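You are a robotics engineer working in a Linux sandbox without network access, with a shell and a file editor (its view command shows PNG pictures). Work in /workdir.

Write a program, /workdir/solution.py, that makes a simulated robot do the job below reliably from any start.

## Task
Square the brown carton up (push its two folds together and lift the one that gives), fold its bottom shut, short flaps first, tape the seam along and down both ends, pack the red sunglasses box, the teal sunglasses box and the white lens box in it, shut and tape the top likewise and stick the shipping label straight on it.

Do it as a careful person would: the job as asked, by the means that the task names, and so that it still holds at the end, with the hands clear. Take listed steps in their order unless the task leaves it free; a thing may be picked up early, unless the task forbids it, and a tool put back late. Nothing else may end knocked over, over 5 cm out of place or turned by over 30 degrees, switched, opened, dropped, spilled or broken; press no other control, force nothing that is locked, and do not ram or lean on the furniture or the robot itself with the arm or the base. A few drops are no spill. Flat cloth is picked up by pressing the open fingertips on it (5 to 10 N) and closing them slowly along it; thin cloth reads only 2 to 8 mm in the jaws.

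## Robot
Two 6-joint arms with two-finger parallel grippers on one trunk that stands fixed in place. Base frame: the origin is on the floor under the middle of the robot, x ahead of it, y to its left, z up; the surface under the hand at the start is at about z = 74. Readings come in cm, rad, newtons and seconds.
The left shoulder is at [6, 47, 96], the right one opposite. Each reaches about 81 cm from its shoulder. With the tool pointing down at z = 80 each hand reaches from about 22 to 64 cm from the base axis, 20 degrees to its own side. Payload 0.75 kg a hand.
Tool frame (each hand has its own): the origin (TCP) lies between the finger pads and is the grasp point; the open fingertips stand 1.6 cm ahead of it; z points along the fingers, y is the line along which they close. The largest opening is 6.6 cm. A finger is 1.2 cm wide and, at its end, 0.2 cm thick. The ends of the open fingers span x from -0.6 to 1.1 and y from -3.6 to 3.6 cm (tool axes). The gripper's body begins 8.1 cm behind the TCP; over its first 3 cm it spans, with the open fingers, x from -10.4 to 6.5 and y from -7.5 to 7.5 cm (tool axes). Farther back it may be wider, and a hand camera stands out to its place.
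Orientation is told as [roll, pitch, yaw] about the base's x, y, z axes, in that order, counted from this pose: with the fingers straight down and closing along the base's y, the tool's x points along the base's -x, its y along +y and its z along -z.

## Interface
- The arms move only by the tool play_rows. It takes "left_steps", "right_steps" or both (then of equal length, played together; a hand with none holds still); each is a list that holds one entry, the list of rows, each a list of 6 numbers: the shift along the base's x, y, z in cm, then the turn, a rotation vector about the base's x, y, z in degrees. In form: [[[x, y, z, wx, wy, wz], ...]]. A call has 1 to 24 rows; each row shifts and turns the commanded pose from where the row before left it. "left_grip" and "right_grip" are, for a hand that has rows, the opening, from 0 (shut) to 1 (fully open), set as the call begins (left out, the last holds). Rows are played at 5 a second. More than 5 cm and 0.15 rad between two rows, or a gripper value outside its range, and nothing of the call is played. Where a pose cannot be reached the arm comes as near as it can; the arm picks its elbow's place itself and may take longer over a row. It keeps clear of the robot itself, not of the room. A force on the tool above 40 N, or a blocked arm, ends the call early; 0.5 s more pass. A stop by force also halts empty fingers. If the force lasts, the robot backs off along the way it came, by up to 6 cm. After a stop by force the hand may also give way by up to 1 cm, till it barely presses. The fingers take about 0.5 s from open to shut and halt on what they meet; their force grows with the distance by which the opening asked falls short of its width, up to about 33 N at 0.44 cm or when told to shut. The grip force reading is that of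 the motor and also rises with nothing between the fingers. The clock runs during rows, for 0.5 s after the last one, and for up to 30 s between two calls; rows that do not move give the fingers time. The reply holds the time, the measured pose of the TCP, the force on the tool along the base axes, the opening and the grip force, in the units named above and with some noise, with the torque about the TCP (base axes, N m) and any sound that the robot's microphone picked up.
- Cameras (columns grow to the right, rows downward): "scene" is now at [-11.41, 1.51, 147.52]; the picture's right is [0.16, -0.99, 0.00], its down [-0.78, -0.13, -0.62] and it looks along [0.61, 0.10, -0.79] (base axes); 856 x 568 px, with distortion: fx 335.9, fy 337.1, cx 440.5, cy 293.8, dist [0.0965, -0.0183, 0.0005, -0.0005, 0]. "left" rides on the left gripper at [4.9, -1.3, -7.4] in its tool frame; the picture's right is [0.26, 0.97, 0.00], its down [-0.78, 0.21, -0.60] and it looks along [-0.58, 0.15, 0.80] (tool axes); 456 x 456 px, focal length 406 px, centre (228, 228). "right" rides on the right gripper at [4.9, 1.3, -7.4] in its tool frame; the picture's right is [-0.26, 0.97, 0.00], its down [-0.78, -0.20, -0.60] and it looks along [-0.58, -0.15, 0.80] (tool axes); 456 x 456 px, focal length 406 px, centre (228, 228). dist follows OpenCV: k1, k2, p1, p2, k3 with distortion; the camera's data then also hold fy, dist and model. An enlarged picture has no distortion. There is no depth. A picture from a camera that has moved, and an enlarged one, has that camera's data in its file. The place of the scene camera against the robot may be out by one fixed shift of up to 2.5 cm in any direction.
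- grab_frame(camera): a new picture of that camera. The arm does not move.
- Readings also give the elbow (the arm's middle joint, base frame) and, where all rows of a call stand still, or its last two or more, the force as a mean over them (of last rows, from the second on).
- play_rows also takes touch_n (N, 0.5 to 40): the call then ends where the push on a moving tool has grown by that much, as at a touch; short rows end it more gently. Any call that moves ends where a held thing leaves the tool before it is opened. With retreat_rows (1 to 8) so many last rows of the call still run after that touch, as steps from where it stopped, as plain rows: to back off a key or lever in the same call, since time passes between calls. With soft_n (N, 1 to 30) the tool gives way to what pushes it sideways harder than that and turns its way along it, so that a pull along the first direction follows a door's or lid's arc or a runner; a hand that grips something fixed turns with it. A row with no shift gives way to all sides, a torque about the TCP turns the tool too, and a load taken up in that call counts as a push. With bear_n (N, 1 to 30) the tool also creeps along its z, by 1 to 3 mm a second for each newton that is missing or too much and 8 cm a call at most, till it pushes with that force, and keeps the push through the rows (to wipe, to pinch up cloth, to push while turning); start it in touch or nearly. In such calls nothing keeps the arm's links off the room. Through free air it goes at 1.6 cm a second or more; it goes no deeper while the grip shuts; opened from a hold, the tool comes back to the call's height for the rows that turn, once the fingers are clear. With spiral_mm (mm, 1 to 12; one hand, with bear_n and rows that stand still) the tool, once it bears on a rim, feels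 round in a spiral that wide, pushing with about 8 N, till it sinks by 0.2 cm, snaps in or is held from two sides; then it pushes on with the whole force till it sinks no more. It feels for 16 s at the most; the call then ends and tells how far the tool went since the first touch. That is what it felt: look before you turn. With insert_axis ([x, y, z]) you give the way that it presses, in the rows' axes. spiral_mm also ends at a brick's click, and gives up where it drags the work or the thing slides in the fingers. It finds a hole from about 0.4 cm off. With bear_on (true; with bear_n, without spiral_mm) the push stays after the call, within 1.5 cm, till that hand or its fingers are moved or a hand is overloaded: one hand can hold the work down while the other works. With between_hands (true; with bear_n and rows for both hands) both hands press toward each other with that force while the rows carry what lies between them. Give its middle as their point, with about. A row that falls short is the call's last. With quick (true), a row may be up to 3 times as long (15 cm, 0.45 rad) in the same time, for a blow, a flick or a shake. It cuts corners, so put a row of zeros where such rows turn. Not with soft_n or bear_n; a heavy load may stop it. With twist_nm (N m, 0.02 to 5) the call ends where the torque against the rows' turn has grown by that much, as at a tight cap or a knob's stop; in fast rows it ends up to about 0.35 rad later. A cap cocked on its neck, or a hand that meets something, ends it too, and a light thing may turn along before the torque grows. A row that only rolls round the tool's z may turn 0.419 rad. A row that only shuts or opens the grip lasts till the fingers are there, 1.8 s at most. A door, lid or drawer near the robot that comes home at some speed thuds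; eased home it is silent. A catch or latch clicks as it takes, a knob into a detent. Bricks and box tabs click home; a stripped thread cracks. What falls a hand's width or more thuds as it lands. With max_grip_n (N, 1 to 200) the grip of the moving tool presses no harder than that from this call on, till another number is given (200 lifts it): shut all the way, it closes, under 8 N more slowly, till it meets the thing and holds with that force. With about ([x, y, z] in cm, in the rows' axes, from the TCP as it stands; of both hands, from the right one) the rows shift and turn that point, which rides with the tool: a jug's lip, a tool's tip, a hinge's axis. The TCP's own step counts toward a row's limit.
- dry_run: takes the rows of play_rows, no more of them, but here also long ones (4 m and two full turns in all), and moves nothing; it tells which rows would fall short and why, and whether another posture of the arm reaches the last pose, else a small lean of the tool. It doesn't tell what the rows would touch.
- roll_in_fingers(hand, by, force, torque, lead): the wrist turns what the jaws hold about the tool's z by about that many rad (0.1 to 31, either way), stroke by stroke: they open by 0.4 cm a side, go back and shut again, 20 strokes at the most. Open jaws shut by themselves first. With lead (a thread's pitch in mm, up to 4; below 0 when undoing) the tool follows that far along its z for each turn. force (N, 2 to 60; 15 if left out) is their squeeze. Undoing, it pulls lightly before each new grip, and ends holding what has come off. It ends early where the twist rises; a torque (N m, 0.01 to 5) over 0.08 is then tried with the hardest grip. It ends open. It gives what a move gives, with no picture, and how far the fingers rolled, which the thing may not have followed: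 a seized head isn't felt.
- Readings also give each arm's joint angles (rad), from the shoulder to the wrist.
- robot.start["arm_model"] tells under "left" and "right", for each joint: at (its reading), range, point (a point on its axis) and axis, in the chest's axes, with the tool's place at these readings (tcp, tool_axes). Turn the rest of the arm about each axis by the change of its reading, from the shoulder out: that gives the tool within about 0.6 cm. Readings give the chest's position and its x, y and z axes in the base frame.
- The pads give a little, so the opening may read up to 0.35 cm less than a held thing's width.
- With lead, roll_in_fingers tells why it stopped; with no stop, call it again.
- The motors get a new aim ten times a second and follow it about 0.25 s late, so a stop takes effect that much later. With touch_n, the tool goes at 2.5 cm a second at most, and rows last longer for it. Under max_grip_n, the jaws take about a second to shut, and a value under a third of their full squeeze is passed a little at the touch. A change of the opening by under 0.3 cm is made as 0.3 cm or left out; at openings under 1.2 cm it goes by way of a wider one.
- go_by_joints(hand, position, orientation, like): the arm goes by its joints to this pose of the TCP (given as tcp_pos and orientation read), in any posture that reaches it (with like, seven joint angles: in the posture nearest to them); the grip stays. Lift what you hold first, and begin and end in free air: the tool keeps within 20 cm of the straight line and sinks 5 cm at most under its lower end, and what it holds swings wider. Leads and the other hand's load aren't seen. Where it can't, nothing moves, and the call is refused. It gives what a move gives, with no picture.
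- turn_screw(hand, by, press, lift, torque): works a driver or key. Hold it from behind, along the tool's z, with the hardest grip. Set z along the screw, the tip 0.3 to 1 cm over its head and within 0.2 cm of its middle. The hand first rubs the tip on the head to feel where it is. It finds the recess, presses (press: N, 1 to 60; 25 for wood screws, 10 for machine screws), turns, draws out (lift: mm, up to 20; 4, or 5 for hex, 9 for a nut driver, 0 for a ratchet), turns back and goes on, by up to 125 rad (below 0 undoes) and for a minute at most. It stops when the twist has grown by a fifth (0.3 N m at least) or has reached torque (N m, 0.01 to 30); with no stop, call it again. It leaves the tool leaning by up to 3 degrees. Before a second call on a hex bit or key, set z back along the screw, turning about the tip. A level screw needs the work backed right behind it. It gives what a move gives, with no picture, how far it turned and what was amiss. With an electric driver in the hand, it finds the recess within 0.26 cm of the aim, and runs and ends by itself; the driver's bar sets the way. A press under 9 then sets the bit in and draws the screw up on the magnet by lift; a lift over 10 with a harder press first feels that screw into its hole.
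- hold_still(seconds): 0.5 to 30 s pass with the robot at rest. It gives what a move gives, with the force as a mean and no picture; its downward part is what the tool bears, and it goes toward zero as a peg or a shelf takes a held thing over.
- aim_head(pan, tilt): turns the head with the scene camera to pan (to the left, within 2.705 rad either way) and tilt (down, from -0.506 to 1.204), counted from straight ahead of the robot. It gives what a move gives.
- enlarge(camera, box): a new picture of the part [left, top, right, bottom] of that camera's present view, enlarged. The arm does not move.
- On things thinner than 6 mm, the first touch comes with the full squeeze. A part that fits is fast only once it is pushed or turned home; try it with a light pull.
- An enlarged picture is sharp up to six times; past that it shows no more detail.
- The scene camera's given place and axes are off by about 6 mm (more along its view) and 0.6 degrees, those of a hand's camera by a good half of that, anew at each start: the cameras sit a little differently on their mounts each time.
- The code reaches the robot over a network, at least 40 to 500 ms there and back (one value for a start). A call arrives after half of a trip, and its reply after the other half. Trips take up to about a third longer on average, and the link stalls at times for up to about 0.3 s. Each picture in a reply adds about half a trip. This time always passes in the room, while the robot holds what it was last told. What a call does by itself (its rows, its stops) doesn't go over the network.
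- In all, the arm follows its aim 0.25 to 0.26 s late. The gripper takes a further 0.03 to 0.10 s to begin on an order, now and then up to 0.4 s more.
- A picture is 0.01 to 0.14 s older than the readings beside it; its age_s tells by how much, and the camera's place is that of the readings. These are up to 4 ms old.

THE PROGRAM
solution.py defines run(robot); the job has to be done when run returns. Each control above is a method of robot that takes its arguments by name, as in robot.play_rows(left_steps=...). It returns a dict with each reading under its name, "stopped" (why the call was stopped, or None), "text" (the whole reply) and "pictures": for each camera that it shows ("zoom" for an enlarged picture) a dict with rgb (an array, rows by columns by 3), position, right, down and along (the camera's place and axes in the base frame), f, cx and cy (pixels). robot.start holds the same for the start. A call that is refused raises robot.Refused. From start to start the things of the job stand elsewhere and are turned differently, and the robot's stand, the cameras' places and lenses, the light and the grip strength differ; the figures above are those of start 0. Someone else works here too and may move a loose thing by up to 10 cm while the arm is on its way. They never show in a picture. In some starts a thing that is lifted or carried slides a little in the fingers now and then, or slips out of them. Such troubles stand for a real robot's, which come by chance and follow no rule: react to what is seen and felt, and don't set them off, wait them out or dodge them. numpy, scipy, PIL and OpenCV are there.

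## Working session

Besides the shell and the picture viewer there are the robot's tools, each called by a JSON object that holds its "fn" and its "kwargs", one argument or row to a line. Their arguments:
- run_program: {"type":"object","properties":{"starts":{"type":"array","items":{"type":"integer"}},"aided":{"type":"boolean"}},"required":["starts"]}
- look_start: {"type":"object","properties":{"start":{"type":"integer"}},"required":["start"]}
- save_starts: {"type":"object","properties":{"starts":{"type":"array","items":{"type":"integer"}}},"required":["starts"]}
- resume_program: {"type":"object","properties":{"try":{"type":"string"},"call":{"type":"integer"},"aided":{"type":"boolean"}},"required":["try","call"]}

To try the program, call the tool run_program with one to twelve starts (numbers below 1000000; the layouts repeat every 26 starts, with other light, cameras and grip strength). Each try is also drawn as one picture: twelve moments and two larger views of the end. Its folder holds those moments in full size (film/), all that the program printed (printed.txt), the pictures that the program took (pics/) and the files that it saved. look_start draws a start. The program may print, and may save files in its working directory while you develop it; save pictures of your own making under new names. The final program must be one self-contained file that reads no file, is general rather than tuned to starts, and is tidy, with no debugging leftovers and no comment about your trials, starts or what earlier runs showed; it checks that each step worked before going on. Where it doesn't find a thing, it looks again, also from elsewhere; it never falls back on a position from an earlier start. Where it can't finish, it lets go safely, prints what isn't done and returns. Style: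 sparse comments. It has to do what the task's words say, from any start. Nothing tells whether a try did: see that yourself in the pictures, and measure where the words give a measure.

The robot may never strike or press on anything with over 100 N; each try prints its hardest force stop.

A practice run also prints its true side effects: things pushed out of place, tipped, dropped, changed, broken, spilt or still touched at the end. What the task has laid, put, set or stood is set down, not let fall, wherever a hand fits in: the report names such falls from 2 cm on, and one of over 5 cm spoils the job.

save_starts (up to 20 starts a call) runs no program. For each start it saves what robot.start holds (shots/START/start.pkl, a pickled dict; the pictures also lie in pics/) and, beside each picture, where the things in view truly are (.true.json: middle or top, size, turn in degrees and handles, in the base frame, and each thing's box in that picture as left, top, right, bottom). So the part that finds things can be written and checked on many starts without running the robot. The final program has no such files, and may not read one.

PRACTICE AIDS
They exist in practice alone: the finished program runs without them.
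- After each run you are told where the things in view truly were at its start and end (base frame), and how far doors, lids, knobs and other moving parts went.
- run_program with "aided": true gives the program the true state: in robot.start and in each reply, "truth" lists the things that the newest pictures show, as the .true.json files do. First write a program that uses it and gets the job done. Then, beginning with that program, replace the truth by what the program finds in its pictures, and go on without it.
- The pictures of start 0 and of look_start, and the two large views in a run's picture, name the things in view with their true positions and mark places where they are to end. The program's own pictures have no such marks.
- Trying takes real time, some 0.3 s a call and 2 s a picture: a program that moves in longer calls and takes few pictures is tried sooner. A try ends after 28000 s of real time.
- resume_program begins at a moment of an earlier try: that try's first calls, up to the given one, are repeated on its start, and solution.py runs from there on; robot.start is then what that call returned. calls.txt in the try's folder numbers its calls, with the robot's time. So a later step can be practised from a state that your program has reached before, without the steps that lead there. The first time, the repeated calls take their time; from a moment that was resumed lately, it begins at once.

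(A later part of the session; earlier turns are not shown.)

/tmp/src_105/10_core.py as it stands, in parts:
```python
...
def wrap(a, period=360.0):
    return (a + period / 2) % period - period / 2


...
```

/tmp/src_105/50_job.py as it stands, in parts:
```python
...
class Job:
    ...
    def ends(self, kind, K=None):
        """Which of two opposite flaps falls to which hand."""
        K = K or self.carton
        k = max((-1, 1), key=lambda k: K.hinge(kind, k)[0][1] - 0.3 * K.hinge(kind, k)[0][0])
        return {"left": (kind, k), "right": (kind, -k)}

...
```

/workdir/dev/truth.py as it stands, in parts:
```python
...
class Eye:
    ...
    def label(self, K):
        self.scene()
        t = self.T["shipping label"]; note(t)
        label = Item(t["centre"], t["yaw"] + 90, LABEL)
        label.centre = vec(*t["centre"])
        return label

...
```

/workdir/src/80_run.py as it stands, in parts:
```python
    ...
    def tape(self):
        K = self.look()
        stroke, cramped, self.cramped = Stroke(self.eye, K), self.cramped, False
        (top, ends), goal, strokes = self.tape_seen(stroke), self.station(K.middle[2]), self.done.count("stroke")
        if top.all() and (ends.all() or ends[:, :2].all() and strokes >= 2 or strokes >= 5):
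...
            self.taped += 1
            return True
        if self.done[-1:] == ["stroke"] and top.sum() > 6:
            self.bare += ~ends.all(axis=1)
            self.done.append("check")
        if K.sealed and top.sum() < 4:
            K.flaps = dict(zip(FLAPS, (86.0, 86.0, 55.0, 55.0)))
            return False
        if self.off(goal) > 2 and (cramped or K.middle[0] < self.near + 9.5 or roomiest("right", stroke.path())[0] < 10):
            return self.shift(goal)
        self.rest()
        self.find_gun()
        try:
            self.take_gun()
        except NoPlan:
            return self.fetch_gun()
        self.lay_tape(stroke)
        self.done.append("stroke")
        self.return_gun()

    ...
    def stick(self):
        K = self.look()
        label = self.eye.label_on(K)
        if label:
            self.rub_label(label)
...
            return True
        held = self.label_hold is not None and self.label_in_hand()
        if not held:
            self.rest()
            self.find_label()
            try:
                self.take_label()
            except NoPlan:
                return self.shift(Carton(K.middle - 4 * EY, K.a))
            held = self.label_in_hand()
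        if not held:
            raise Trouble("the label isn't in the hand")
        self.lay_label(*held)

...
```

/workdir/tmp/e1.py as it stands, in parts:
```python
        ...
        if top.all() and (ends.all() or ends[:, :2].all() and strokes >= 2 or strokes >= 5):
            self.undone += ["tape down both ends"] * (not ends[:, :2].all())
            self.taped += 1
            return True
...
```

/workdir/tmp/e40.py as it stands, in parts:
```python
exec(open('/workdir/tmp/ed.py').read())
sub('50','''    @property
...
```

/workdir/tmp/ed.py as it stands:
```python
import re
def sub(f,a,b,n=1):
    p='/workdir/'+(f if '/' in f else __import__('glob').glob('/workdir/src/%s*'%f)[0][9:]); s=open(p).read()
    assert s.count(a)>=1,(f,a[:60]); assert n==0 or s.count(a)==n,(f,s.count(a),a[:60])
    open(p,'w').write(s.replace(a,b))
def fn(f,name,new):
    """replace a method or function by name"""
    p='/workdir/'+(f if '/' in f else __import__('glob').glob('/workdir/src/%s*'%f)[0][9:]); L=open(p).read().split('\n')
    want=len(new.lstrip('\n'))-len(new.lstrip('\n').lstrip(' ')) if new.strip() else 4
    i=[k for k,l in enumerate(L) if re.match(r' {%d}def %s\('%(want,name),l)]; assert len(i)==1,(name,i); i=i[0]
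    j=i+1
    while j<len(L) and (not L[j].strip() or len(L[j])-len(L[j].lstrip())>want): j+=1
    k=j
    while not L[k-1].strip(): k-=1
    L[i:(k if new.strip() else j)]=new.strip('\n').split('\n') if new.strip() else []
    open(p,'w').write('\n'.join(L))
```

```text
truly, parts that move: brown carton left bottom flap turns from 90 (shut) to 0 (open) degrees: 0 at the start, -13.5 to 126.5 on the way, 89.7 at the end; brown carton left wall turns from 90 (shut) to 0 (open) degrees: 2 at the start, 2 to 127.1 on the way, 89.7 at the end; brown carton front bottom flap turns from 90 (shut) to 0 (open) degrees: 0 at the start, -2.1 to 90.3 on the way, 90 at the end; brown carton left top flap turns from 90 (shut) to 0 (open) degrees: 0 at the start, -3.5 to 124.6 on the way, 89.9 at the end; brown carton front top flap turns from 90 (shut) to 0 (open) degrees: 0 at the start, -5.8 to 90.3 on the way, 90.2 at the end; brown carton back bottom flap turns from 90 (shut) to 0 (open) degrees: 0 at the start, -15.2 to 90.3 on the way, 90 at the end; brown carton back wall turns from 90 (shut) to 0 (open) degrees: 178 at the start, 52.9 to 178 on the way, 90.3 at the end; brown carton back top flap turns from 90 (shut) to 0 (open) degrees: 0 at the start, -1.4 to 90.3 on the way, 90.2 at the end
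Traceback (most recent call last):
  File "solution.py", line 2701, in run
    print("UNDONE", j.work(), "cpu", round(time.process_time()))
                    ~~~~~~^^
  File "solution.py", line 2587, in work
    self.persist(step, rounds)
    ~~~~~~~~~~~~^^^^^^^^^^^^^^
  File "solution.py", line 2699, in staged
    return persist(step, rounds)
  File "solution.py", line 2563, in persist
    if step():
       ~~~~^^
  File "solution.py", line 2522, in stick
    self.undone += ["stick the label on straight"] * (abs(wrap(label.yaw - K.yaw, 90)) > 8)
                   ~~~~~~~~~~~~~~~~~~~~~~~~~~~~~~~~^~~~~~~~~~~~~~~~~~~~~~~~~~~~~~~~~~~~~~~~
TypeError: can't multiply sequence by non-int of type 'numpy.bool'

start 41: the program crashed; ended at 2592 s after 1251 calls; force stops 0; side effects: none; picture: runs/105_start41/film.png
truly, at the start (base frame, cm): brown carton middle [39.9, -1.0, 74.2], turned -90.0 degrees; red sunglasses box middle [33.4, 19.5, 76.1], turned -2.0 degrees; brown carton inside top [35.4, -1.0, 82.8], turned -90.0 degrees; teal sunglasses box middle [35.8, 29.2, 76.1], turned 3.0 degrees; white lens box middle [46.1, 19.8, 76.0], turned 89.0 degrees; shipping label middle [55.9, 29.0, 81.5], turned -90.0 degrees; brown carton front bottom flap middle [30.5, -1.0, 74.2], turned to 0.0 degrees (shut 90.0, open 0.0); brown carton back bottom flap middle [30.5, -18.0, 75.2], turned to 0.0 degrees (shut 90.0, open 0.0); brown carton back wall middle [39.9, -18.0, 75.2], turned to 178.0 degrees (shut 90.0, open 0.0); brown carton left bottom flap middle [30.9, 2.5, 74.9], turned to 0.0 degrees (shut 90.0, open 0.0); brown carton left wall middle [39.9, 2.5, 74.9], turned to 2.0 degrees (shut 90.0, open 0.0); brown carton front top flap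 middle [49.3, -1.0, 74.2], turned to 0.0 degrees (shut 90.0, open 0.0); brown carton back top flap middle [49.3, -18.0, 75.2], turned to 0.0 degrees (shut 90.0, open 0.0); brown carton left top flap middle [48.9, 2.5, 74.9], turned to 0.0 degrees (shut 90.0, open 0.0); label feeder middle [58.5, 29.0, 77.7], turned -90.0 degrees; red tape gun middle [42.3, -42.1, 76.9], turned 10.0 degrees
truly, at the end (base frame, cm): brown carton middle [43.4, -7.6, 79.2], turned -37.0 degrees; teal sunglasses box middle [32.2, -16.3, 76.8], turned -36.0 degrees; shipping label middle [35.4, -17.1, 84.5], turned -127.0 degrees; brown carton back top flap middle [35.7, -18.2, 84.3], turned to 90.0 degrees (shut 90.0, open 0.0); brown carton left top flap middle [31.9, -9.9, 83.9], turned to 89.9 degrees (shut 90.0, open 0.0); brown carton front top flap middle [40.8, -11.1, 84.3], turned to 90.2 degrees (shut 90.0, open 0.0); brown carton back wall middle [33.1, -21.7, 79.2], turned to 90.4 degrees (shut 90.0, open 0.0); brown carton left wall middle [28.5, -7.4, 79.2], turned to 89.6 degrees (shut 90.0, open 0.0); brown carton right top flap middle [44.6, -19.3, 83.9], turned to 89.9 degrees (shut 90.0, open 0.0); brown carton right wall middle [48.0, -21.9, 79.2], turned to 89.6 degrees (shut 90.0, open 0.0); red tape gun middle [41.9, -40.9, 76.9], turned 23.0 degrees
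truly, parts that move: brown carton front bottom flap turns from 90 (shut) to 0 (open) degrees: 0 at the start, 0 to 90.3 on the way, 90 at the end; brown carton back bottom flap turns from 90 (shut) to 0 (open) degrees: 0 at the start, -11.5 to 90.3 on the way, 90 at the end; brown carton back wall turns from 90 (shut) to 0 (open) degrees: 178 at the start, 48.7 to 178 on the way, 90.4 at the end; brown carton left bottom flap turns from 90 (shut) to 0 (open) degrees: 0 at the start, -12.9 to 125.8 on the way, 89.7 at the end; brown carton left wall turns from 90 (shut) to 0 (open) degrees: 2 at the start, 2 to 131.3 on the way, 89.6 at the end; brown carton front top flap turns from 90 (shut) to 0 (open) degrees: 0 at the start, -3.1 to 90.3 on the way, 90.2 at the end; brown carton back top flap turns from 90 (shut) to 0 (open) degrees: 0 at the start, -3.6 to 90.3 on the way, 90 at the end; brown carton left top flap turns from 90 (shut) to 0 (open) degrees: 0 at the start, -4 to 124.6 on the way, 89.9 at the end
prepare: the teal box isn't where it was
Traceback (most recent call last):
  File "solution.py", line 2701, in run
    print("UNDONE", j.work(), "cpu", round(time.process_time()))
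                    ~~~~~~^^
  File "solution.py", line 2587, in work
    self.persist(step, rounds)
    ~~~~~~~~~~~~^^^^^^^^^^^^^^
  File "solution.py", line 2699, in staged
    return persist(step, rounds)
  File "solution.py", line 2563, in persist
    if step():
       ~~~~^^
  File "solution.py", line 2522, in stick
    self.undone += ["stick the label on straight"] * (abs(wrap(label.yaw - K.yaw, 90)) > 8)
                   ~~~~~~~~~~~~~~~~~~~~~~~~~~~~~~~~^~~~~~~~~~~~~~~~~~~~~~~~~~~~~~~~~~~~~~~~
TypeError: can't multiply sequence by non-int of type 'numpy.bool'

start 42: the program ran to its end; ended at 1452 s after 781 calls; force stops 0; side effects: none; picture: runs/105_start42/film.png
truly, at the start (base frame, cm): brown carton middle [39.9, -26.0, 74.2], turned -90.0 degrees; red sunglasses box middle [35.2, -4.5, 76.1], turned 25.0 degrees; brown carton inside top [35.4, -26.0, 82.8], turned -90.0 degrees; teal sunglasses box middle [33.2, 14.0, 76.1], turned -87.0 degrees; white lens box middle [60.0, -8.6, 76.0], turned 116.0 degrees; shipping label middle [55.9, 4.0, 81.5], turned -90.0 degrees; brown carton back wall middle [39.9, -43.0, 75.2], turned to 178.0 degrees (shut 90.0, open 0.0); brown carton back top flap middle [49.3, -43.0, 75.2], turned to 0.0 degrees (shut 90.0, open 0.0); brown carton front top flap middle [49.3, -26.0, 74.2], turned to 0.0 degrees (shut 90.0, open 0.0); brown carton left wall middle [39.9, -22.5, 74.9], turned to 2.0 degrees (shut 90.0, open 0.0); brown carton left top flap middle [48.9, -22.5, 74.9], turned to 0.0 degrees (shut 90.0, open 0.0); brown carton back bottom flap middle [30.5, -43.0, 75.2], turned to 0.0 degrees (shut 90.0, open 0.0); brown carton front bottom flap middle [30.5, -26.0, 74.2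], turned to 0.0 degrees (shut 90.0, open 0.0); brown carton left bottom flap middle [30.9, -22.5, 74.9], turned to 0.0 degrees (shut 90.0, open 0.0); carton leaflet middle [77.3, -34.5, 87.3], turned -90.0 degrees; red tape gun middle [42.3, -67.1, 76.9], turned 10.0 degrees
truly, at the end (base frame, cm): brown carton middle [28.8, -20.1, 87.6], turned -44.0 degrees; red sunglasses box middle [50.6, 21.1, 76.1], turned 0.0 degrees; brown carton inside top [34.8, -13.9, 92.1], turned -44.0 degrees; teal sunglasses box middle [29.9, 21.6, 76.1], turned -2.0 degrees; white lens box middle [42.9, 11.4, 76.0], turned 88.0 degrees; shipping label middle [55.9, 4.0, 81.5], turned -90.0 degrees; red tape gun middle [44.9, -45.4, 76.7], turned 95.0 degrees; brown carton front bottom flap middle [31.8, -17.0, 92.7], turned to 90.1 degrees (shut 90.0, open 0.0); brown carton right bottom flap middle [40.7, -19.5, 92.3], turned to 90.0 degrees (shut 90.0, open 0.0); brown carton right wall middle [43.7, -22.6, 87.6], turned to 88.2 degrees (shut 90.0, open 0.0); brown carton front top flap middle [28.8, -20.0, 78.3], turned to 1.3 degrees (shut 90.0, open 0.0); brown carton back bottom flap middle [38.3, -11.2, 92.7], turned to 90.3 degrees (shut 90.0, open 0.0)
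truly, parts that move: brown carton back wall turns from 90 (shut) to 0 (open) degrees: 178 at the start, 49.9 to 178 on the way, 91.8 at the end; brown carton back top flap turns from 90 (shut) to 0 (open) degrees: 0 at the start, -3.7 to 6.6 on the way, -0.2 at the end; brown carton front top flap turns from 90 (shut) to 0 (open) degrees: 0 at the start, -4.4 to 3 on the way, 1.3 at the end; brown carton left wall turns from 90 (shut) to 0 (open) degrees: 2 at the start, 2 to 130.1 on the way, 88.2 at the end; brown carton left top flap turns from 90 (shut) to 0 (open) degrees: 0 at the start, -0.8 to 0.3 on the way, -0.8 at the end; brown carton back bottom flap turns from 90 (shut) to 0 (open) degrees: 0 at the start, -11.7 to 90.3 on the way, 90.3 at the end; brown carton front bottom flap turns from 90 (shut) to 0 (open) degrees: 0 at the start, -1.3 to 90.3 on the way, 90.1 at the end; brown carton left bottom flap turns from 90 (shut) to 0 (open) degrees: 0 at the start, -13.9 to 127.3 on the way, 90 at the end
prepare: the white box isn't where it was
tape: stopped in row 17 (right hand): the held thing left the tool; the commanded pose is now the measured one
tidy: the tape gun isn't to be seen
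tidy: the tape gun isn't to be seen
tidy: the tape gun isn't to be seen
tidy: the tape gun isn't to be seen
tidy: the tape gun isn't to be seen
tidy: the tape gun isn't to be seen
tidy: the tape gun isn't to be seen
UNDONE ["put the tape gun back (the tape gun isn't to be seen)", 'turn the carton over', 'pack the boxes', 'fold the top shut', 'tape the top', 'put the tape gun back', 'stick the label on'] cpu 91

start 45: the program ran to its end; ended at 1531 s after 744 calls; force stops 7, the hardest at 51 N; side effects: none; picture: runs/105_start45/film.png
truly, at the start (base frame, cm): brown carton middle [36.4, -13.6, 74.2], turned -73.0 degrees; red sunglasses box middle [36.2, 12.4, 76.1], turned -2.0 degrees; brown carton inside top [32.2, -15.0, 82.8], turned -73.0 degrees; teal sunglasses box middle [35.3, 30.5, 76.1], turned 33.0 degrees; white lens box middle [54.2, 7.5, 76.0], turned 90.0 degrees; shipping label middle [50.6, 27.0, 81.5], turned -67.0 degrees; brown carton left wall middle [35.4, -10.3, 74.9], turned to 2.0 degrees (shut 90.0, open 0.0); brown carton left bottom flap middle [26.8, -12.9, 74.9], turned to 0.0 degrees (shut 90.0, open 0.0); brown carton front bottom flap middle [27.5, -16.4, 74.2], turned to 0.0 degrees (shut 90.0, open 0.0); brown carton left top flap middle [44.0, -7.7, 74.9], turned to 0.0 degrees (shut 90.0, open 0.0); brown carton front top flap middle [45.4, -10.9, 74.2], turned to 0.0 degrees (shut 90.0, open 0.0); label feeder middle [52.9, 28.1, 77.7], turned -67.0 degrees; brown carton back wall middle [41.4, -29.9, 75.2], turned to 178.0 degrees (shut 90.0, open 0.0); brown carton back bottom flap middle [32.4, -32.6, 75.2], turned to 0.0 degrees (shut 90.0, open 0.0); brown carton back top flap middle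 [50.4, -27.2, 75.2], turned to 0.0 degrees (shut 90.0, open 0.0); carton leaflet middle [73.3, -11.2, 87.3], turned -99.0 degrees
truly, at the end (base frame, cm): brown carton middle [45.3, -3.6, 87.6], turned -44.0 degrees; red sunglasses box middle [36.0, 20.2, 76.1], turned 17.0 degrees; brown carton inside top [51.3, 2.6, 92.1], turned -44.0 degrees; teal sunglasses box middle [35.3, 30.5, 76.1], turned 33.0 degrees; white lens box middle [58.4, 11.6, 76.0], turned 135.0 degrees; shipping label middle [50.6, 27.0, 81.5], turned -67.0 degrees; red tape gun middle [53.8, -54.4, 76.9], turned 27.0 degrees
truly, parts that move: brown carton left wall turns from 90 (shut) to 0 (open) degrees: 2 at the start, 2 to 131.3 on the way, 88.9 at the end; brown carton left bottom flap turns from 90 (shut) to 0 (open) degrees: 0 at the start, -13.9 to 135.5 on the way, 90 at the end; brown carton front bottom flap turns from 90 (shut) to 0 (open) degrees: 0 at the start, -0.5 to 90.3 on the way, 90.3 at the end; brown carton left top flap turns from 90 (shut) to 0 (open) degrees: 0 at the start, -2.1 to 0 on the way, -1.1 at the end; brown carton front top flap turns from 90 (shut) to 0 (open) degrees: 0 at the start, -5.8 to 3 on the way, -1.4 at the end; brown carton back wall turns from 90 (shut) to 0 (open) degrees: 178 at the start, 48.7 to 178 on the way, 91.1 at the end; brown carton back bottom flap turns from 90 (shut) to 0 (open) degrees: 0 at the start, -14.3 to 90.3 on the way, 90.3 at the end; brown carton back top flap turns from 90 (shut) to 0 (open) degrees: 0 at the start, -2.1 to 5.6 on the way, 1.3 at the end
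fill: stopped in row 7 (left hand): the force on the tool passed its limit at 44 N (the readings are from after the stop); the commanded pose is now the measured one
fill: stopped in row 2 (left hand): the force on the tool passed its limit at 48 N (the readings are from after the stop); the commanded pose is now the measured one
fill: stopped in row 2 (left hand): the force on the tool passed its limit at 46 N (the readings are from after the stop); the commanded pose is now the measured one
fill: stopped in row 2 (left hand): the force on the tool passed its limit at 47 N (the readings are from after the stop); the commanded pose is now the measured one
fill: stopped in row 2 (left hand): the force on the tool passed its limit at 48 N (the readings are from after the stop); the commanded pose is now the measured one
fill: stopped in row 2 (left hand): the force on the tool passed its limit at 51 N (the readings are from after the stop); the commanded pose is now the measured one
fill: stopped in row 2 (left hand): the force on the tool passed its limit at 51 N (the readings are from after the stop); the commanded pose is now the measured one
UNDONE ['pack the boxes (stopped in row 2 (left hand): the force on the tool passed its limit at 51 N (the readings are from after the stop); the commanded pose is now the measured one)', 'fold the top shut', 'tape the top', 'put the tape gun back', 'stick the label on'] cpu 90

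start 47: the program crashed; ended at 2580 s after 1246 calls; force stops 1, the hardest at 40 N; side effects: none; picture: runs/105_start47/film.png
truly, at the start (base frame, cm): red sunglasses box middle [47.3, -5.1, 76.1], turned -3.0 degrees; brown carton inside top [44.8, -23.2, 82.8], turned -92.0 degrees; teal sunglasses box middle [48.7, 14.2, 76.1], turned -151.0 degrees; white lens box middle [54.6, 2.9, 76.0], turned -1.0 degrees; shipping label middle [62.5, 13.4, 81.5], turned -88.0 degrees; brown carton back wall middle [48.8, -40.3, 75.2], turned to 178.0 degrees (shut 90.0, open 0.0); brown carton left wall middle [49.3, -19.8, 74.9], turned to 2.0 degrees (shut 90.0, open 0.0); brown carton front bottom flap middle [39.9, -23.1, 74.2], turned to 0.0 degrees (shut 90.0, open 0.0); brown carton back bottom flap middle [39.4, -40.0, 75.2], turned to 0.0 degrees (shut 90.0, open 0.0); brown carton left bottom flap middle [40.3, -19.6, 74.9], turned to 0.0 degrees (shut 90.0, open 0.0); brown carton front top flap middle [58.6, -23.6, 74.2], turned to 0.0 degrees (shut 90.0, open 0.0); brown carton right bottom flap middle [39.7, -43.6, 74.5], turned to -0.0 degrees (shut 90.0, open 0.0); brown carton left top flap middle [58.3, -20.0, 74.9], turned to 0.0 degrees (shut 90.0, open 0.0); brown carton back top flap middle [58.2, -40.5, 75.2], turned to 0.0 degrees (shut 90.0, open 0.0); carton leaflet middle [77.7, -18.4, 87.3], turned -99.0 degrees; red tape gun middle [58.7, -59.4, 76.9], turned 8.0 degrees
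truly, at the end (base frame, cm): brown carton middle [46.9, -9.2, 79.2], turned -38.0 degrees; shipping label middle [39.0, -19.2, 84.5], turned -127.0 degrees; brown carton back top flap middle [39.0, -19.6, 84.3], turned to 90.1 degrees (shut 90.0, open 0.0); brown carton left top flap middle [35.4, -11.3, 83.9], turned to 89.9 degrees (shut 90.0, open 0.0); brown carton front top flap middle [44.2, -12.6, 84.3], turned to 90.2 degrees (shut 90.0, open 0.0); brown carton back wall middle [36.3, -23.0, 79.2], turned to 90.3 degrees (shut 90.0, open 0.0); brown carton right top flap middle [47.8, -20.9, 83.9], turned to 89.9 degrees (shut 90.0, open 0.0); brown carton left wall middle [31.9, -8.7, 79.2], turned to 89.7 degrees (shut 90.0, open 0.0); brown carton right wall middle [51.2, -23.6, 79.2], turned to 89.7 degrees (shut 90.0, open 0.0); label feeder middle [63.1, 13.7, 77.7], turned -90.0 degrees; carton leaflet middle [79.0, -18.2, 87.3], turned -96.0 degrees
truly, parts that move: brown carton back wall turns from 90 (shut) to 0 (open) degrees: 178 at the start, 48.5 to 178 on the way, 90.3 at the end; brown carton left wall turns from 90 (shut) to 0 (open) degrees: 2 at the start, 2 to 131.5 on the way, 89.7 at the end; brown carton front bottom flap turns from 90 (shut) to 0 (open) degrees: 0 at the start, -0.1 to 90.3 on the way, 90 at the end; brown carton back bottom flap turns from 90 (shut) to 0 (open) degrees: 0 at the start, -13.3 to 90.3 on the way, 90 at the end; brown carton left bottom flap turns from 90 (shut) to 0 (open) degrees: 0 at the start, -14.2 to 127.1 on the way, 89.7 at the end; brown carton front top flap turns from 90 (shut) to 0 (open) degrees: 0 at the start, -5.5 to 90.3 on the way, 90.2 at the end; brown carton right bottom flap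 turns from 90 (shut) to 0 (open) degrees: -0 at the start, -0.8 to 133 on the way, 89.7 at the end; brown carton left top flap turns from 90 (shut) to 0 (open) degrees: 0 at the start, -6.1 to 124.6 on the way, 89.9 at the end
tape: stopped in row 13 (right hand): the held thing left the tool; the commanded pose is now the measured one
tape: stopped in row 1 (left hand): the force on the tool passed its limit at 40 N (the readings are from after the stop); the commanded pose is now the measured one
Traceback (most recent call last):
  File "solution.py", line 2701, in run
    print("UNDONE", j.work(), "cpu", round(time.process_time()))
                    ~~~~~~^^
  File "solution.py", line 2587, in work
    self.persist(step, rounds)
    ~~~~~~~~~~~~^^^^^^^^^^^^^^
  File "solution.py", line 2699, in staged
    return persist(step, rounds)
  File "solution.py", line 2563, in persist
    if step():
       ~~~~^^
  File "solution.py", line 2522, in stick
    self.undone += ["stick the label on straight"] * (abs(wrap(label.yaw - K.yaw, 90)) > 8)
                   ~~~~~~~~~~~~~~~~~~~~~~~~~~~~~~~~^~~~~~~~~~~~~~~~~~~~~~~~~~~~~~~~~~~~~~~~
TypeError: can't multiply sequence by non-int of type 'numpy.bool'

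start 49: the program crashed; ended at 2484 s after 1313 calls; force stops 0; side effects: none; picture: runs/105_start49/film.png
truly, at the start (base frame, cm): brown carton middle [39.9, -15.5, 74.2], turned -62.0 degrees; red sunglasses box middle [37.3, 9.1, 76.1], turned 1.0 degrees; brown carton inside top [36.0, -17.6, 82.8], turned -62.0 degrees; teal sunglasses box middle [37.7, 20.9, 76.1], turned -173.0 degrees; white lens box middle [55.9, 12.9, 76.0], turned -172.0 degrees; shipping label middle [68.7, 14.3, 81.5], turned -121.0 degrees; brown carton left bottom flap middle [30.3, -16.6, 74.9], turned to 0.0 degrees (shut 90.0, open 0.0); brown carton front bottom flap middle [31.6, -19.9, 74.2], turned to 0.0 degrees (shut 90.0, open 0.0); brown carton left wall middle [38.3, -12.4, 74.9], turned to 2.0 degrees (shut 90.0, open 0.0); brown carton back bottom flap middle [39.5, -34.9, 75.2], turned to 0.0 degrees (shut 90.0, open 0.0); brown carton back wall middle [47.8, -30.6, 75.2], turned to 178.0 degrees (shut 90.0, open 0.0); brown carton left top flap middle [46.3, -8.2, 74.9], turned to 0.0 degrees (shut 90.0, open 0.0); brown carton front top flap middle [48.2, -11.2, 74.2], turned to 0.0 degrees (shut 90.0, open 0.0); brown carton back top flap middle [56.1, -26.2, 75.2], turned to 0.0 degrees (shut 90.0, open 0.0); label feeder middle [70.9, 12.9, 77.7], turned -121.0 degrees
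truly, at the end (base frame, cm): brown carton middle [41.7, -6.5, 79.2], turned -32.0 degrees; shipping label middle [34.5, -17.3, 84.5], turned -120.0 degrees; brown carton back top flap middle [34.9, -17.7, 84.3], turned to 90.0 degrees (shut 90.0, open 0.0); brown carton left top flap middle [30.5, -9.7, 83.9], turned to 89.9 degrees (shut 90.0, open 0.0); brown carton front top flap middle [39.5, -10.2, 84.3], turned to 90.2 degrees (shut 90.0, open 0.0); brown carton back wall middle [32.6, -21.3, 79.2], turned to 90.5 degrees (shut 90.0, open 0.0); brown carton left wall middle [26.9, -7.5, 79.2], turned to 89.5 degrees (shut 90.0, open 0.0); brown carton right top flap middle [43.9, -18.1, 83.9], turned to 89.9 degrees (shut 90.0, open 0.0); brown carton right wall middle [47.5, -20.4, 79.2], turned to 89.5 degrees (shut 90.0, open 0.0)
truly, parts that move: brown carton left bottom flap turns from 90 (shut) to 0 (open) degrees: 0 at the start, -13.6 to 125.5 on the way, 89.7 at the end; brown carton front bottom flap turns from 90 (shut) to 0 (open) degrees: 0 at the start, 0 to 90.3 on the way, 90 at the end; brown carton left wall turns from 90 (shut) to 0 (open) degrees: 2 at the start, 2 to 130.3 on the way, 89.5 at the end; brown carton back bottom flap turns from 90 (shut) to 0 (open) degrees: 0 at the start, -45 to 90.3 on the way, 90 at the end; brown carton back wall turns from 90 (shut) to 0 (open) degrees: 178 at the start, 49.7 to 178 on the way, 90.5 at the end; brown carton left top flap turns from 90 (shut) to 0 (open) degrees: 0 at the start, -3.5 to 124.6 on the way, 89.9 at the end; brown carton front top flap turns from 90 (shut) to 0 (open) degrees: 0 at the start, -5.6 to 90.3 on the way, 90.2 at the end; brown carton back top flap turns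 from 90 (shut) to 0 (open) degrees: 0 at the start, -3.9 to 90.3 on the way, 90 at the end
prepare: the red box isn't where it was
Traceback (most recent call last):
  File "solution.py", line 2701, in run
    print("UNDONE", j.work(), "cpu", round(time.process_time()))
                    ~~~~~~^^
  File "solution.py", line 2587, in work
    self.persist(step, rounds)
    ~~~~~~~~~~~~^^^^^^^^^^^^^^
  File "solution.py", line 2699, in staged
    return persist(step, rounds)
  File "solution.py", line 2563, in persist
    if step():
       ~~~~^^
  File "solution.py", line 2522, in stick
    self.undone += ["stick the label on straight"] * (abs(wrap(label.yaw - K.yaw, 90)) > 8)
                   ~~~~~~~~~~~~~~~~~~~~~~~~~~~~~~~~^~~~~~~~~~~~~~~~~~~~~~~~~~~~~~~~~~~~~~~~
TypeError: can't multiply sequence by non-int of type 'numpy.bool'

start 54: the program crashed; ended at 2198 s after 1082 calls; force stops 0; side effects: none; picture: runs/105_start54/film.png
truly, at the start (base frame, cm): red sunglasses box middle [45.2, 10.1, 76.1], turned 15.0 degrees; brown carton inside top [47.2, -18.4, 82.8], turned -101.0 degrees; teal sunglasses box middle [38.7, 22.9, 76.1], turned 147.0 degrees; white lens box middle [49.7, -1.1, 76.0], turned 169.0 degrees; shipping label middle [64.7, 10.0, 81.5], turned -74.0 degrees; brown carton front bottom flap middle [42.4, -17.5, 74.2], turned to 0.0 degrees (shut 90.0, open 0.0); brown carton left bottom flap middle [43.4, -14.1, 74.9], turned to 0.0 degrees (shut 90.0, open 0.0); brown carton back bottom flap middle [39.2, -34.2, 75.2], turned to 0.0 degrees (shut 90.0, open 0.0); brown carton right bottom flap middle [38.9, -37.7, 74.5], turned to -0.0 degrees (shut 90.0, open 0.0); brown carton left wall middle [52.2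, -15.8, 74.9], turned to 2.0 degrees (shut 90.0, open 0.0); brown carton back wall middle [48.4, -35.9, 75.2], turned to 178.0 degrees (shut 90.0, open 0.0); brown carton left top flap middle [61.1, -17.5, 74.9], turned to 0.0 degrees (shut 90.0, open 0.0); brown carton front top flap middle [60.8, -21.0, 74.2], turned to 0.0 degrees (shut 90.0, open 0.0); brown carton back top flap middle [57.6, -37.7, 75.2], turned to 0.0 degrees (shut 90.0, open 0.0); label feeder middle [67.2, 10.7, 77.7], turned -74.0 degrees
truly, at the end (base frame, cm): brown carton middle [42.2, -8.2, 79.2], turned -39.0 degrees; teal sunglasses box middle [30.6, -16.6, 76.8], turned 143.0 degrees; shipping label middle [33.6, -17.4, 84.5], turned -128.0 degrees; brown carton back top flap middle [34.1, -18.5, 84.3], turned to 90.0 degrees (shut 90.0, open 0.0); brown carton left top flap middle [30.7, -10.1, 83.9], turned to 89.9 degrees (shut 90.0, open 0.0); brown carton front top flap middle [39.5, -11.6, 84.3], turned to 90.2 degrees (shut 90.0, open 0.0); brown carton back wall middle [31.4, -21.8, 79.2], turned to 90.5 degrees (shut 90.0, open 0.0); brown carton left wall middle [27.3, -7.4, 79.2], turned to 89.5 degrees (shut 90.0, open 0.0); brown carton right top flap middle [42.9, -20.0, 83.9], turned to 89.9 degrees (shut 90.0, open 0.0); brown carton right wall middle [46.3, -22.7, 79.2], turned to 89.5 degrees (shut 90.0, open 0.0)
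truly, parts that move: brown carton front bottom flap turns from 90 (shut) to 0 (open) degrees: 0 at the start, 0 to 90.3 on the way, 90 at the end; brown carton left bottom flap turns from 90 (shut) to 0 (open) degrees: 0 at the start, -14.4 to 126.9 on the way, 89.7 at the end; brown carton back bottom flap turns from 90 (shut) to 0 (open) degrees: 0 at the start, -13.6 to 90.3 on the way, 90 at the end; brown carton right bottom flap turns from 90 (shut) to 0 (open) degrees: -0 at the start, -4.3 to 133.1 on the way, 89.7 at the end; brown carton left wall turns from 90 (shut) to 0 (open) degrees: 2 at the start, 2 to 132.2 on the way, 89.5 at the end; brown carton back wall turns from 90 (shut) to 0 (open) degrees: 178 at the start, 47.8 to 178 on the way, 90.5 at the end; brown carton left top flap turns from 90 (shut) to 0 (open) degrees: 0 at the start, -3.8 to 124.6 on the way, 89.9 at the end; brown carton front top flap turns from 90 (shut) to 0 (open) degrees: 0 at the start, -5.7 to 90.3 on the way, 90.2 at the end
Traceback (most recent call last):
  File "solution.py", line 2701, in run
    print("UNDONE", j.work(), "cpu", round(time.process_time()))
                    ~~~~~~^^
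  File "solution.py", line 2587, in work
    self.persist(step, rounds)
    ~~~~~~~~~~~~^^^^^^^^^^^^^^
  File "solution.py", line 2699, in staged
    return persist(step, rounds)
  File "solution.py", line 2563, in persist
    if step():
       ~~~~^^
  File "solution.py", line 2522, in stick
    self.undone += ["stick the label on straight"] * (abs(wrap(label.yaw - K.yaw, 90)) > 8)
                   ~~~~~~~~~~~~~~~~~~~~~~~~~~~~~~~~^~~~~~~~~~~~~~~~~~~~~~~~~~~~~~~~~~~~~~~~
TypeError: can't multiply sequence by non-int of type 'numpy.bool'
```

```bash
cd /workdir && grep -n "\] \* (" src/*.py; python3 - <<'EOF'
exec(open('/workdir/tmp/ed.py').read())
sub('80','''            self.undone += ["stick the label on straight"] * (abs(wrap(label.yaw - K.yaw, 90)) > 8)
''','''            if abs(wrap(label.yaw - K.yaw, 90)) > 8:
                self.undone.append("stick the label on straight")
''')
sub('80','''            self.undone += ["tape down both ends"] * (not ends[:, :2].all())
''','''            if not ends[:, :2].all():
                self.undone.append("tape down both ends")
''')
EOF
cat nt.sh; W=170 ./nt.sh 105_start45 560 | head -70
```

```text
src/30_sight.py:141:    weights = [(1, 1, 1, 1, 1)] + [(0.5, 0.5, 0.7, 0, sides)] * (len(panels) - 1)
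src/30_sight.py:178:        lengths *= weights[:, :4] * (0.5 + 0.5 * ramp(area / (lengths.max(2) + 1e-6), 0, 0.9))[..., None]
src/30_sight.py:188:        n, step = len(guess), vec(1, 1, 4, 5, 8, 8, 8, 8)[:len(guess)] * (spread > 0)
src/40_eye.py:235:                fits = [self.fit_box(fine, name, (*item.centre[:2], item.yaw), (0.6, 0.6, 8), size) for size in [(x, y, z), (x, z, y)] + [(y, z, x), (z, y, x)] * (x < 10)]
src/40_eye.py:282:            score, share, seen = max(fits, key=lambda f: f[0] * (1.25 if f is fits[0] else 1))
src/40_eye.py:289:        view, fixed = self.zoom(p, radius), [0] * (len(row) - 3)
src/50_job.py:127:        avoid = [self.items[name].block(1.5) for name in ("gun", "feeder")] + [block(K.middle, K.axes, (24, 17, 11))] * (not K.lies)
src/50_job.py:250:        inner = K.blocks() + [block(level(K.middle - 4 * a, TABLE), K.axes, (16, 17, 10))] * (lane == 0)
src/80_run.py:139:            self.undone += ["tape down both ends"] * (not ends[:, :2].all())
src/80_run.py:211:            self.undone += ["stick the label on straight"] * (abs(wrap(label.yaw - K.yaw, 90)) > 8)
#!/bin/bash
# nt.sh run [from-call]
cd /workdir; for d in $(ls -d runs/$1 2>/dev/null || ls -d runs/$1*); do echo "== $d"; awk -v n=${2:-0} '/MARK/{on=($3>=n)} on||n==0' $d/notes.txt | grep -v -E "^ *(held|plan|pinch|gun|sheet|box |calibrated|\[|show|moved|carton [0-9]|wide|reach|set down)" | sed 's/  */ /g; s/\[ /[/g; s/\. / /g; s/\.\]/]/g; s/ \]/]/g' | cut -c1-${W:-170} | awk '/MARK/{m=$3; next} {print (m?"@" m:"") $0; m=""}'; done
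== runs/105_start45
@569 LOOK 572 z79 [48.2 -4 131.6 90 -1.8 0.9 -2.7 1.5] | truth None None {}
 pair 1.9 [(0, 0, 1), (0, -20, 1)]
 TROUBLE 580 stopped in row 2 (left hand): the force on the tool passed its limit at 48 N (the readings are from after the stop); the commanded pose is now the measured o
@587 LOOK 591 z79 [48.2 -2.1 129.6 90 -5 2.9 -5.9 5] | truth None None {}
 pair 2.0 [(0, 0, 1), (0, -20, 1)]
 TROUBLE 606 stopped in row 2 (left hand): the force on the tool passed its limit at 46 N (the readings are from after the stop); the commanded pose is now the measured o
@613 LOOK 616 z79 [48.6 -1 131.1 90 -3.1 2.8 -3.8 5] | truth None None {}
 pair 2.0 [(0, 0, 1), (0, -30, 1)]
 TROUBLE 624 stopped in row 2 (left hand): the force on the tool passed its limit at 47 N (the readings are from after the stop); the commanded pose is now the measured o
@631 LOOK 634 z79 [49 -0 132.3 90 -5.2 2.1 -3.3 3.1] | truth None None {}
 park red left [0 0 -1] [35.25 20.5 76.1] 30
 gap red 5.34
@657 LOOK 660 z79 [49.1 0.2 132.9 90 -3.7 3.2 -2.4 2.2] | truth None None {}
 pair 2.0 [(0, 0, 1), (0, -30, 1)]
 TROUBLE 668 stopped in row 2 (left hand): the force on the tool passed its limit at 48 N (the readings are from after the stop); the commanded pose is now the measured o
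@675 LOOK 678 z79 [49.3 1.1 133.2 90 -3 2.3 -3.9 2.7] | truth None None {}
 pair 2.0 [(0, 0, 1), (0, -30, 1)]
 TROUBLE 686 stopped in row 2 (left hand): the force on the tool passed its limit at 51 N (the readings are from after the stop); the commanded pose is now the measured o
@693 LOOK 697 z79 [49.1 1.6 135.4 90 -9.8 3.6 -9.2 7.6] | truth None None {}
 park red left [0 0 -1] [35.25 20.5 76.1] 15
 gap red 5.34
@726 LOOK 729 z79 [49.5 1.9 134.2 90 -6.8 1.9 -4.2 3.4] | truth None None {}
 pair 2.0 [(0, 0, 1), (0, -40, 1)]
 TROUBLE 737 stopped in row 2 (left hand): the force on the tool passed its limit at 51 N (the readings are from after the stop); the commanded pose is now the measured o
```

```bash
cd /workdir && W=150 ./nt.sh 105_start42 560 | head -50
```

```text
== runs/105_start42
@607 LOOK 610 z88 [34.9 -13.7 -44.5 89.5 90 90 90 90] | truth None None {}
 tape [1 1 1 1 1 1 1 1 1 1 1 1] [1 1 1] [1 1 1]
@614 LOOK 617 z88 [34.9 -13.6 -44.1 89.5 90 90 90 90] | truth None None {}
 TROUBLE 633 the tape gun isn't to be seen
@637 LOOK 640 z88 [35 -13.7 -43.8 89.5 90 90 90 90] | truth None None {}
 TROUBLE 657 the tape gun isn't to be seen
@661 LOOK 664 z88 [34.9 -13.6 -44 89.5 90 90 90 90] | truth None None {}
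 TROUBLE 681 the tape gun isn't to be seen
@685 LOOK 688 z88 [34.9 -13.7 -45.1 89.5 90 90 90 90] | truth None None {}
 TROUBLE 705 the tape gun isn't to be seen
@709 LOOK 712 z88 [35 -13.6 -43.7 89.5 90 90 90 90] | truth None None {}
 TROUBLE 729 the tape gun isn't to be seen
@733 LOOK 736 z88 [35 -13.6 -43.5 89.5 90 90 90 90] | truth None None {}
 TROUBLE 753 the tape gun isn't to be seen
@757 LOOK 760 z88 [35 -13.7 -43.6 89.5 90 90 90 90] | truth None None {}
 TROUBLE 777 the tape gun isn't to be seen
```

```bash
cd /workdir && W=170 ./nt.sh 105_start45 440 | head -22; awk '/MARK/{on=($3>=440 && $3<569)} on' runs/105_start45/notes.txt | grep -E "MARK|carton|wide" | cut -c1-200; awk '/MARK/{on=($3>=614 && $3<637)} on' runs/105_start42/notes.txt | cut -c1-160; sed -n '/def carton(self/,/def carton_moved/p' src/40_eye.py
```

```text
== runs/105_start45
@509 LOOK 513 z88 [36.2 -12.7 -41.3 91.3 90 90 90 90] | truth None None {}
 tape [1 1 1 1 1 1 1 1 1 1 1 1] [1 1 1] [1 1 1]
@517 LOOK 520 z88 [36 -12.6 -41.7 91.3 90 90 90 90] | truth None None {}
@522 LOOK 525 z88 [36.1 -12.6 -41.8 91.3 90 90 90 90] | truth None None {}
 pair 1.74 [(-45, 45, 1), (-60, 30, 1)]
@548 LOOK 552 z79 [47.8 -5.2 134.9 90 -5.1 3.7 -1 1.1] | truth None None {}
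@552 LOOK 555 z79 [47.8 -5.3 135 90 -3.2 3.8 -1.8 0.7] | truth None None {}
 pair 2.0 [(0, 30, 1), (0, -20, 1)]
 TROUBLE 562 stopped in row 7 (left hand): the force on the tool passed its limit at 44 N (the readings are from after the stop); the commanded pose is now the measured o
@569 LOOK 572 z79 [48.2 -4 131.6 90 -1.8 0.9 -2.7 1.5] | truth None None {}
 pair 1.9 [(0, 0, 1), (0, -20, 1)]
 TROUBLE 580 stopped in row 2 (left hand): the force on the tool passed its limit at 48 N (the readings are from after the stop); the commanded pose is now the measured o
@587 LOOK 591 z79 [48.2 -2.1 129.6 90 -5 2.9 -5.9 5] | truth None None {}
 pair 2.0 [(0, 0, 1), (0, -20, 1)]
 TROUBLE 606 stopped in row 2 (left hand): the force on the tool passed its limit at 46 N (the readings are from after the stop); the commanded pose is now the measured o
@613 LOOK 616 z79 [48.6 -1 131.1 90 -3.1 2.8 -3.8 5] | truth None None {}
 pair 2.0 [(0, 0, 1), (0, -30, 1)]
 TROUBLE 624 stopped in row 2 (left hand): the force on the tool passed its limit at 47 N (the readings are from after the stop); the commanded pose is now the measured o
@631 LOOK 634 z79 [49 -0 132.3 90 -5.2 2.1 -3.3 3.1] | truth None None {}
 park red left [0 0 -1] [35.25 20.5 76.1] 30
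 gap red 5.34
   MARK tape 509 t=1077
   carton 134 0.77
   MARK tidy 517 t=1090
   carton 136 0.78
   MARK turn_over 522 t=1096
   carton 132 0.76
   MARK turn_over 548 t=1142
   carton 104 0.56
   wide [(106, 0.57), (143, 0.76), (106, 0.55), (143, 0.67)]
   MARK fill 552 t=1151
   carton 151 0.65
   MARK tidy 614 t=1162
   carton 123 0.74
   LOOK 617 z88 [ 34.9 -13.6 -44.1  89.5  90.   90.   90.   90. ] | truth None None {}
   gun [ 45.52 -45.52  76.9 ] 94.4 180 [(-1, -0.04), (0, 0.0), (0, 0.0), (15, 0.14)]
   gun [ 51.04 -24.98  76.9 ] -106.4 180 [(4, 0.21), (-2, -0.1), (0, 0.0), (4, 0.21)]
   plan right 2.0 
   plan right 2.0 
   plan right 2.0 
   plan right 2.0 
   plan right 2.0 
   TROUBLE 633 the tape gun isn't to be seen
    def carton(self, K, others=()):
        """The carton near where it is expected; else anywhere, and also as it may be after a mishap if that fits much better."""
        view = self.zoom(K.middle, 27)
        score, share, seen = self.fit_carton(Match(view, K.middle, "brown", 0.08, self.arms(view)), K)
        note("carton", round(score), round(share, 2))
        if share < 0.6 or norm(seen.middle - K.middle) > 8:
            view = self.zoom(vec(42, -10, TABLE + 6), 38, 0.7)
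            match = Match(view, K.middle, "brown", 0.08, self.arms(view))
            fits = [self.fit_carton(match, other, 2.5) for other in (seen, *others)]
            note("wide", [(round(f[0]), round(f[1], 2)) for f in fits])
            score, share, seen = max(fits, key=lambda f: f[0] * (1.25 if f is fits[0] else 1))
        if share < 0.4:
            raise Trouble("the carton isn't to be seen")
        return seen

    def moved(self, shape, row, p, radius, colour, weight, least=1.3, farthest=99):
        """The new row of a shape that is clearly seen somewhere else than where it was, else None."""
        view, fixed = self.zoom(p, radius), [0] * (len(row) - 3)
        match = Match(view, p, colour, weight, self.arms(view))
        q, score, share = match.search(shape, row, [4, 4, 10] + fixed, 1500)
        here = match.search(shape, row, [0.2, 0.2, 0.5] + fixed, 30)[1]
        note("moved?", colour, (q - row)[:3], round(score), round(here), round(share, 2))
        clear = score > max(here, 0) + 0.3 * least * radius and norm((q - row)[:2]) < farthest
        return tuple(q) if clear and norm((q - row)[:3] / (1, 1, 4)) > least else None

    def carton_moved(self, K, least=1.3):
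```

```bash
cd /workdir && python3 tmp/pp.py 3 420 105.42:618 105.42:r621 105.42:r625 105.45:541 105.45:570 105.45:9999
```

```text
(no output)
```

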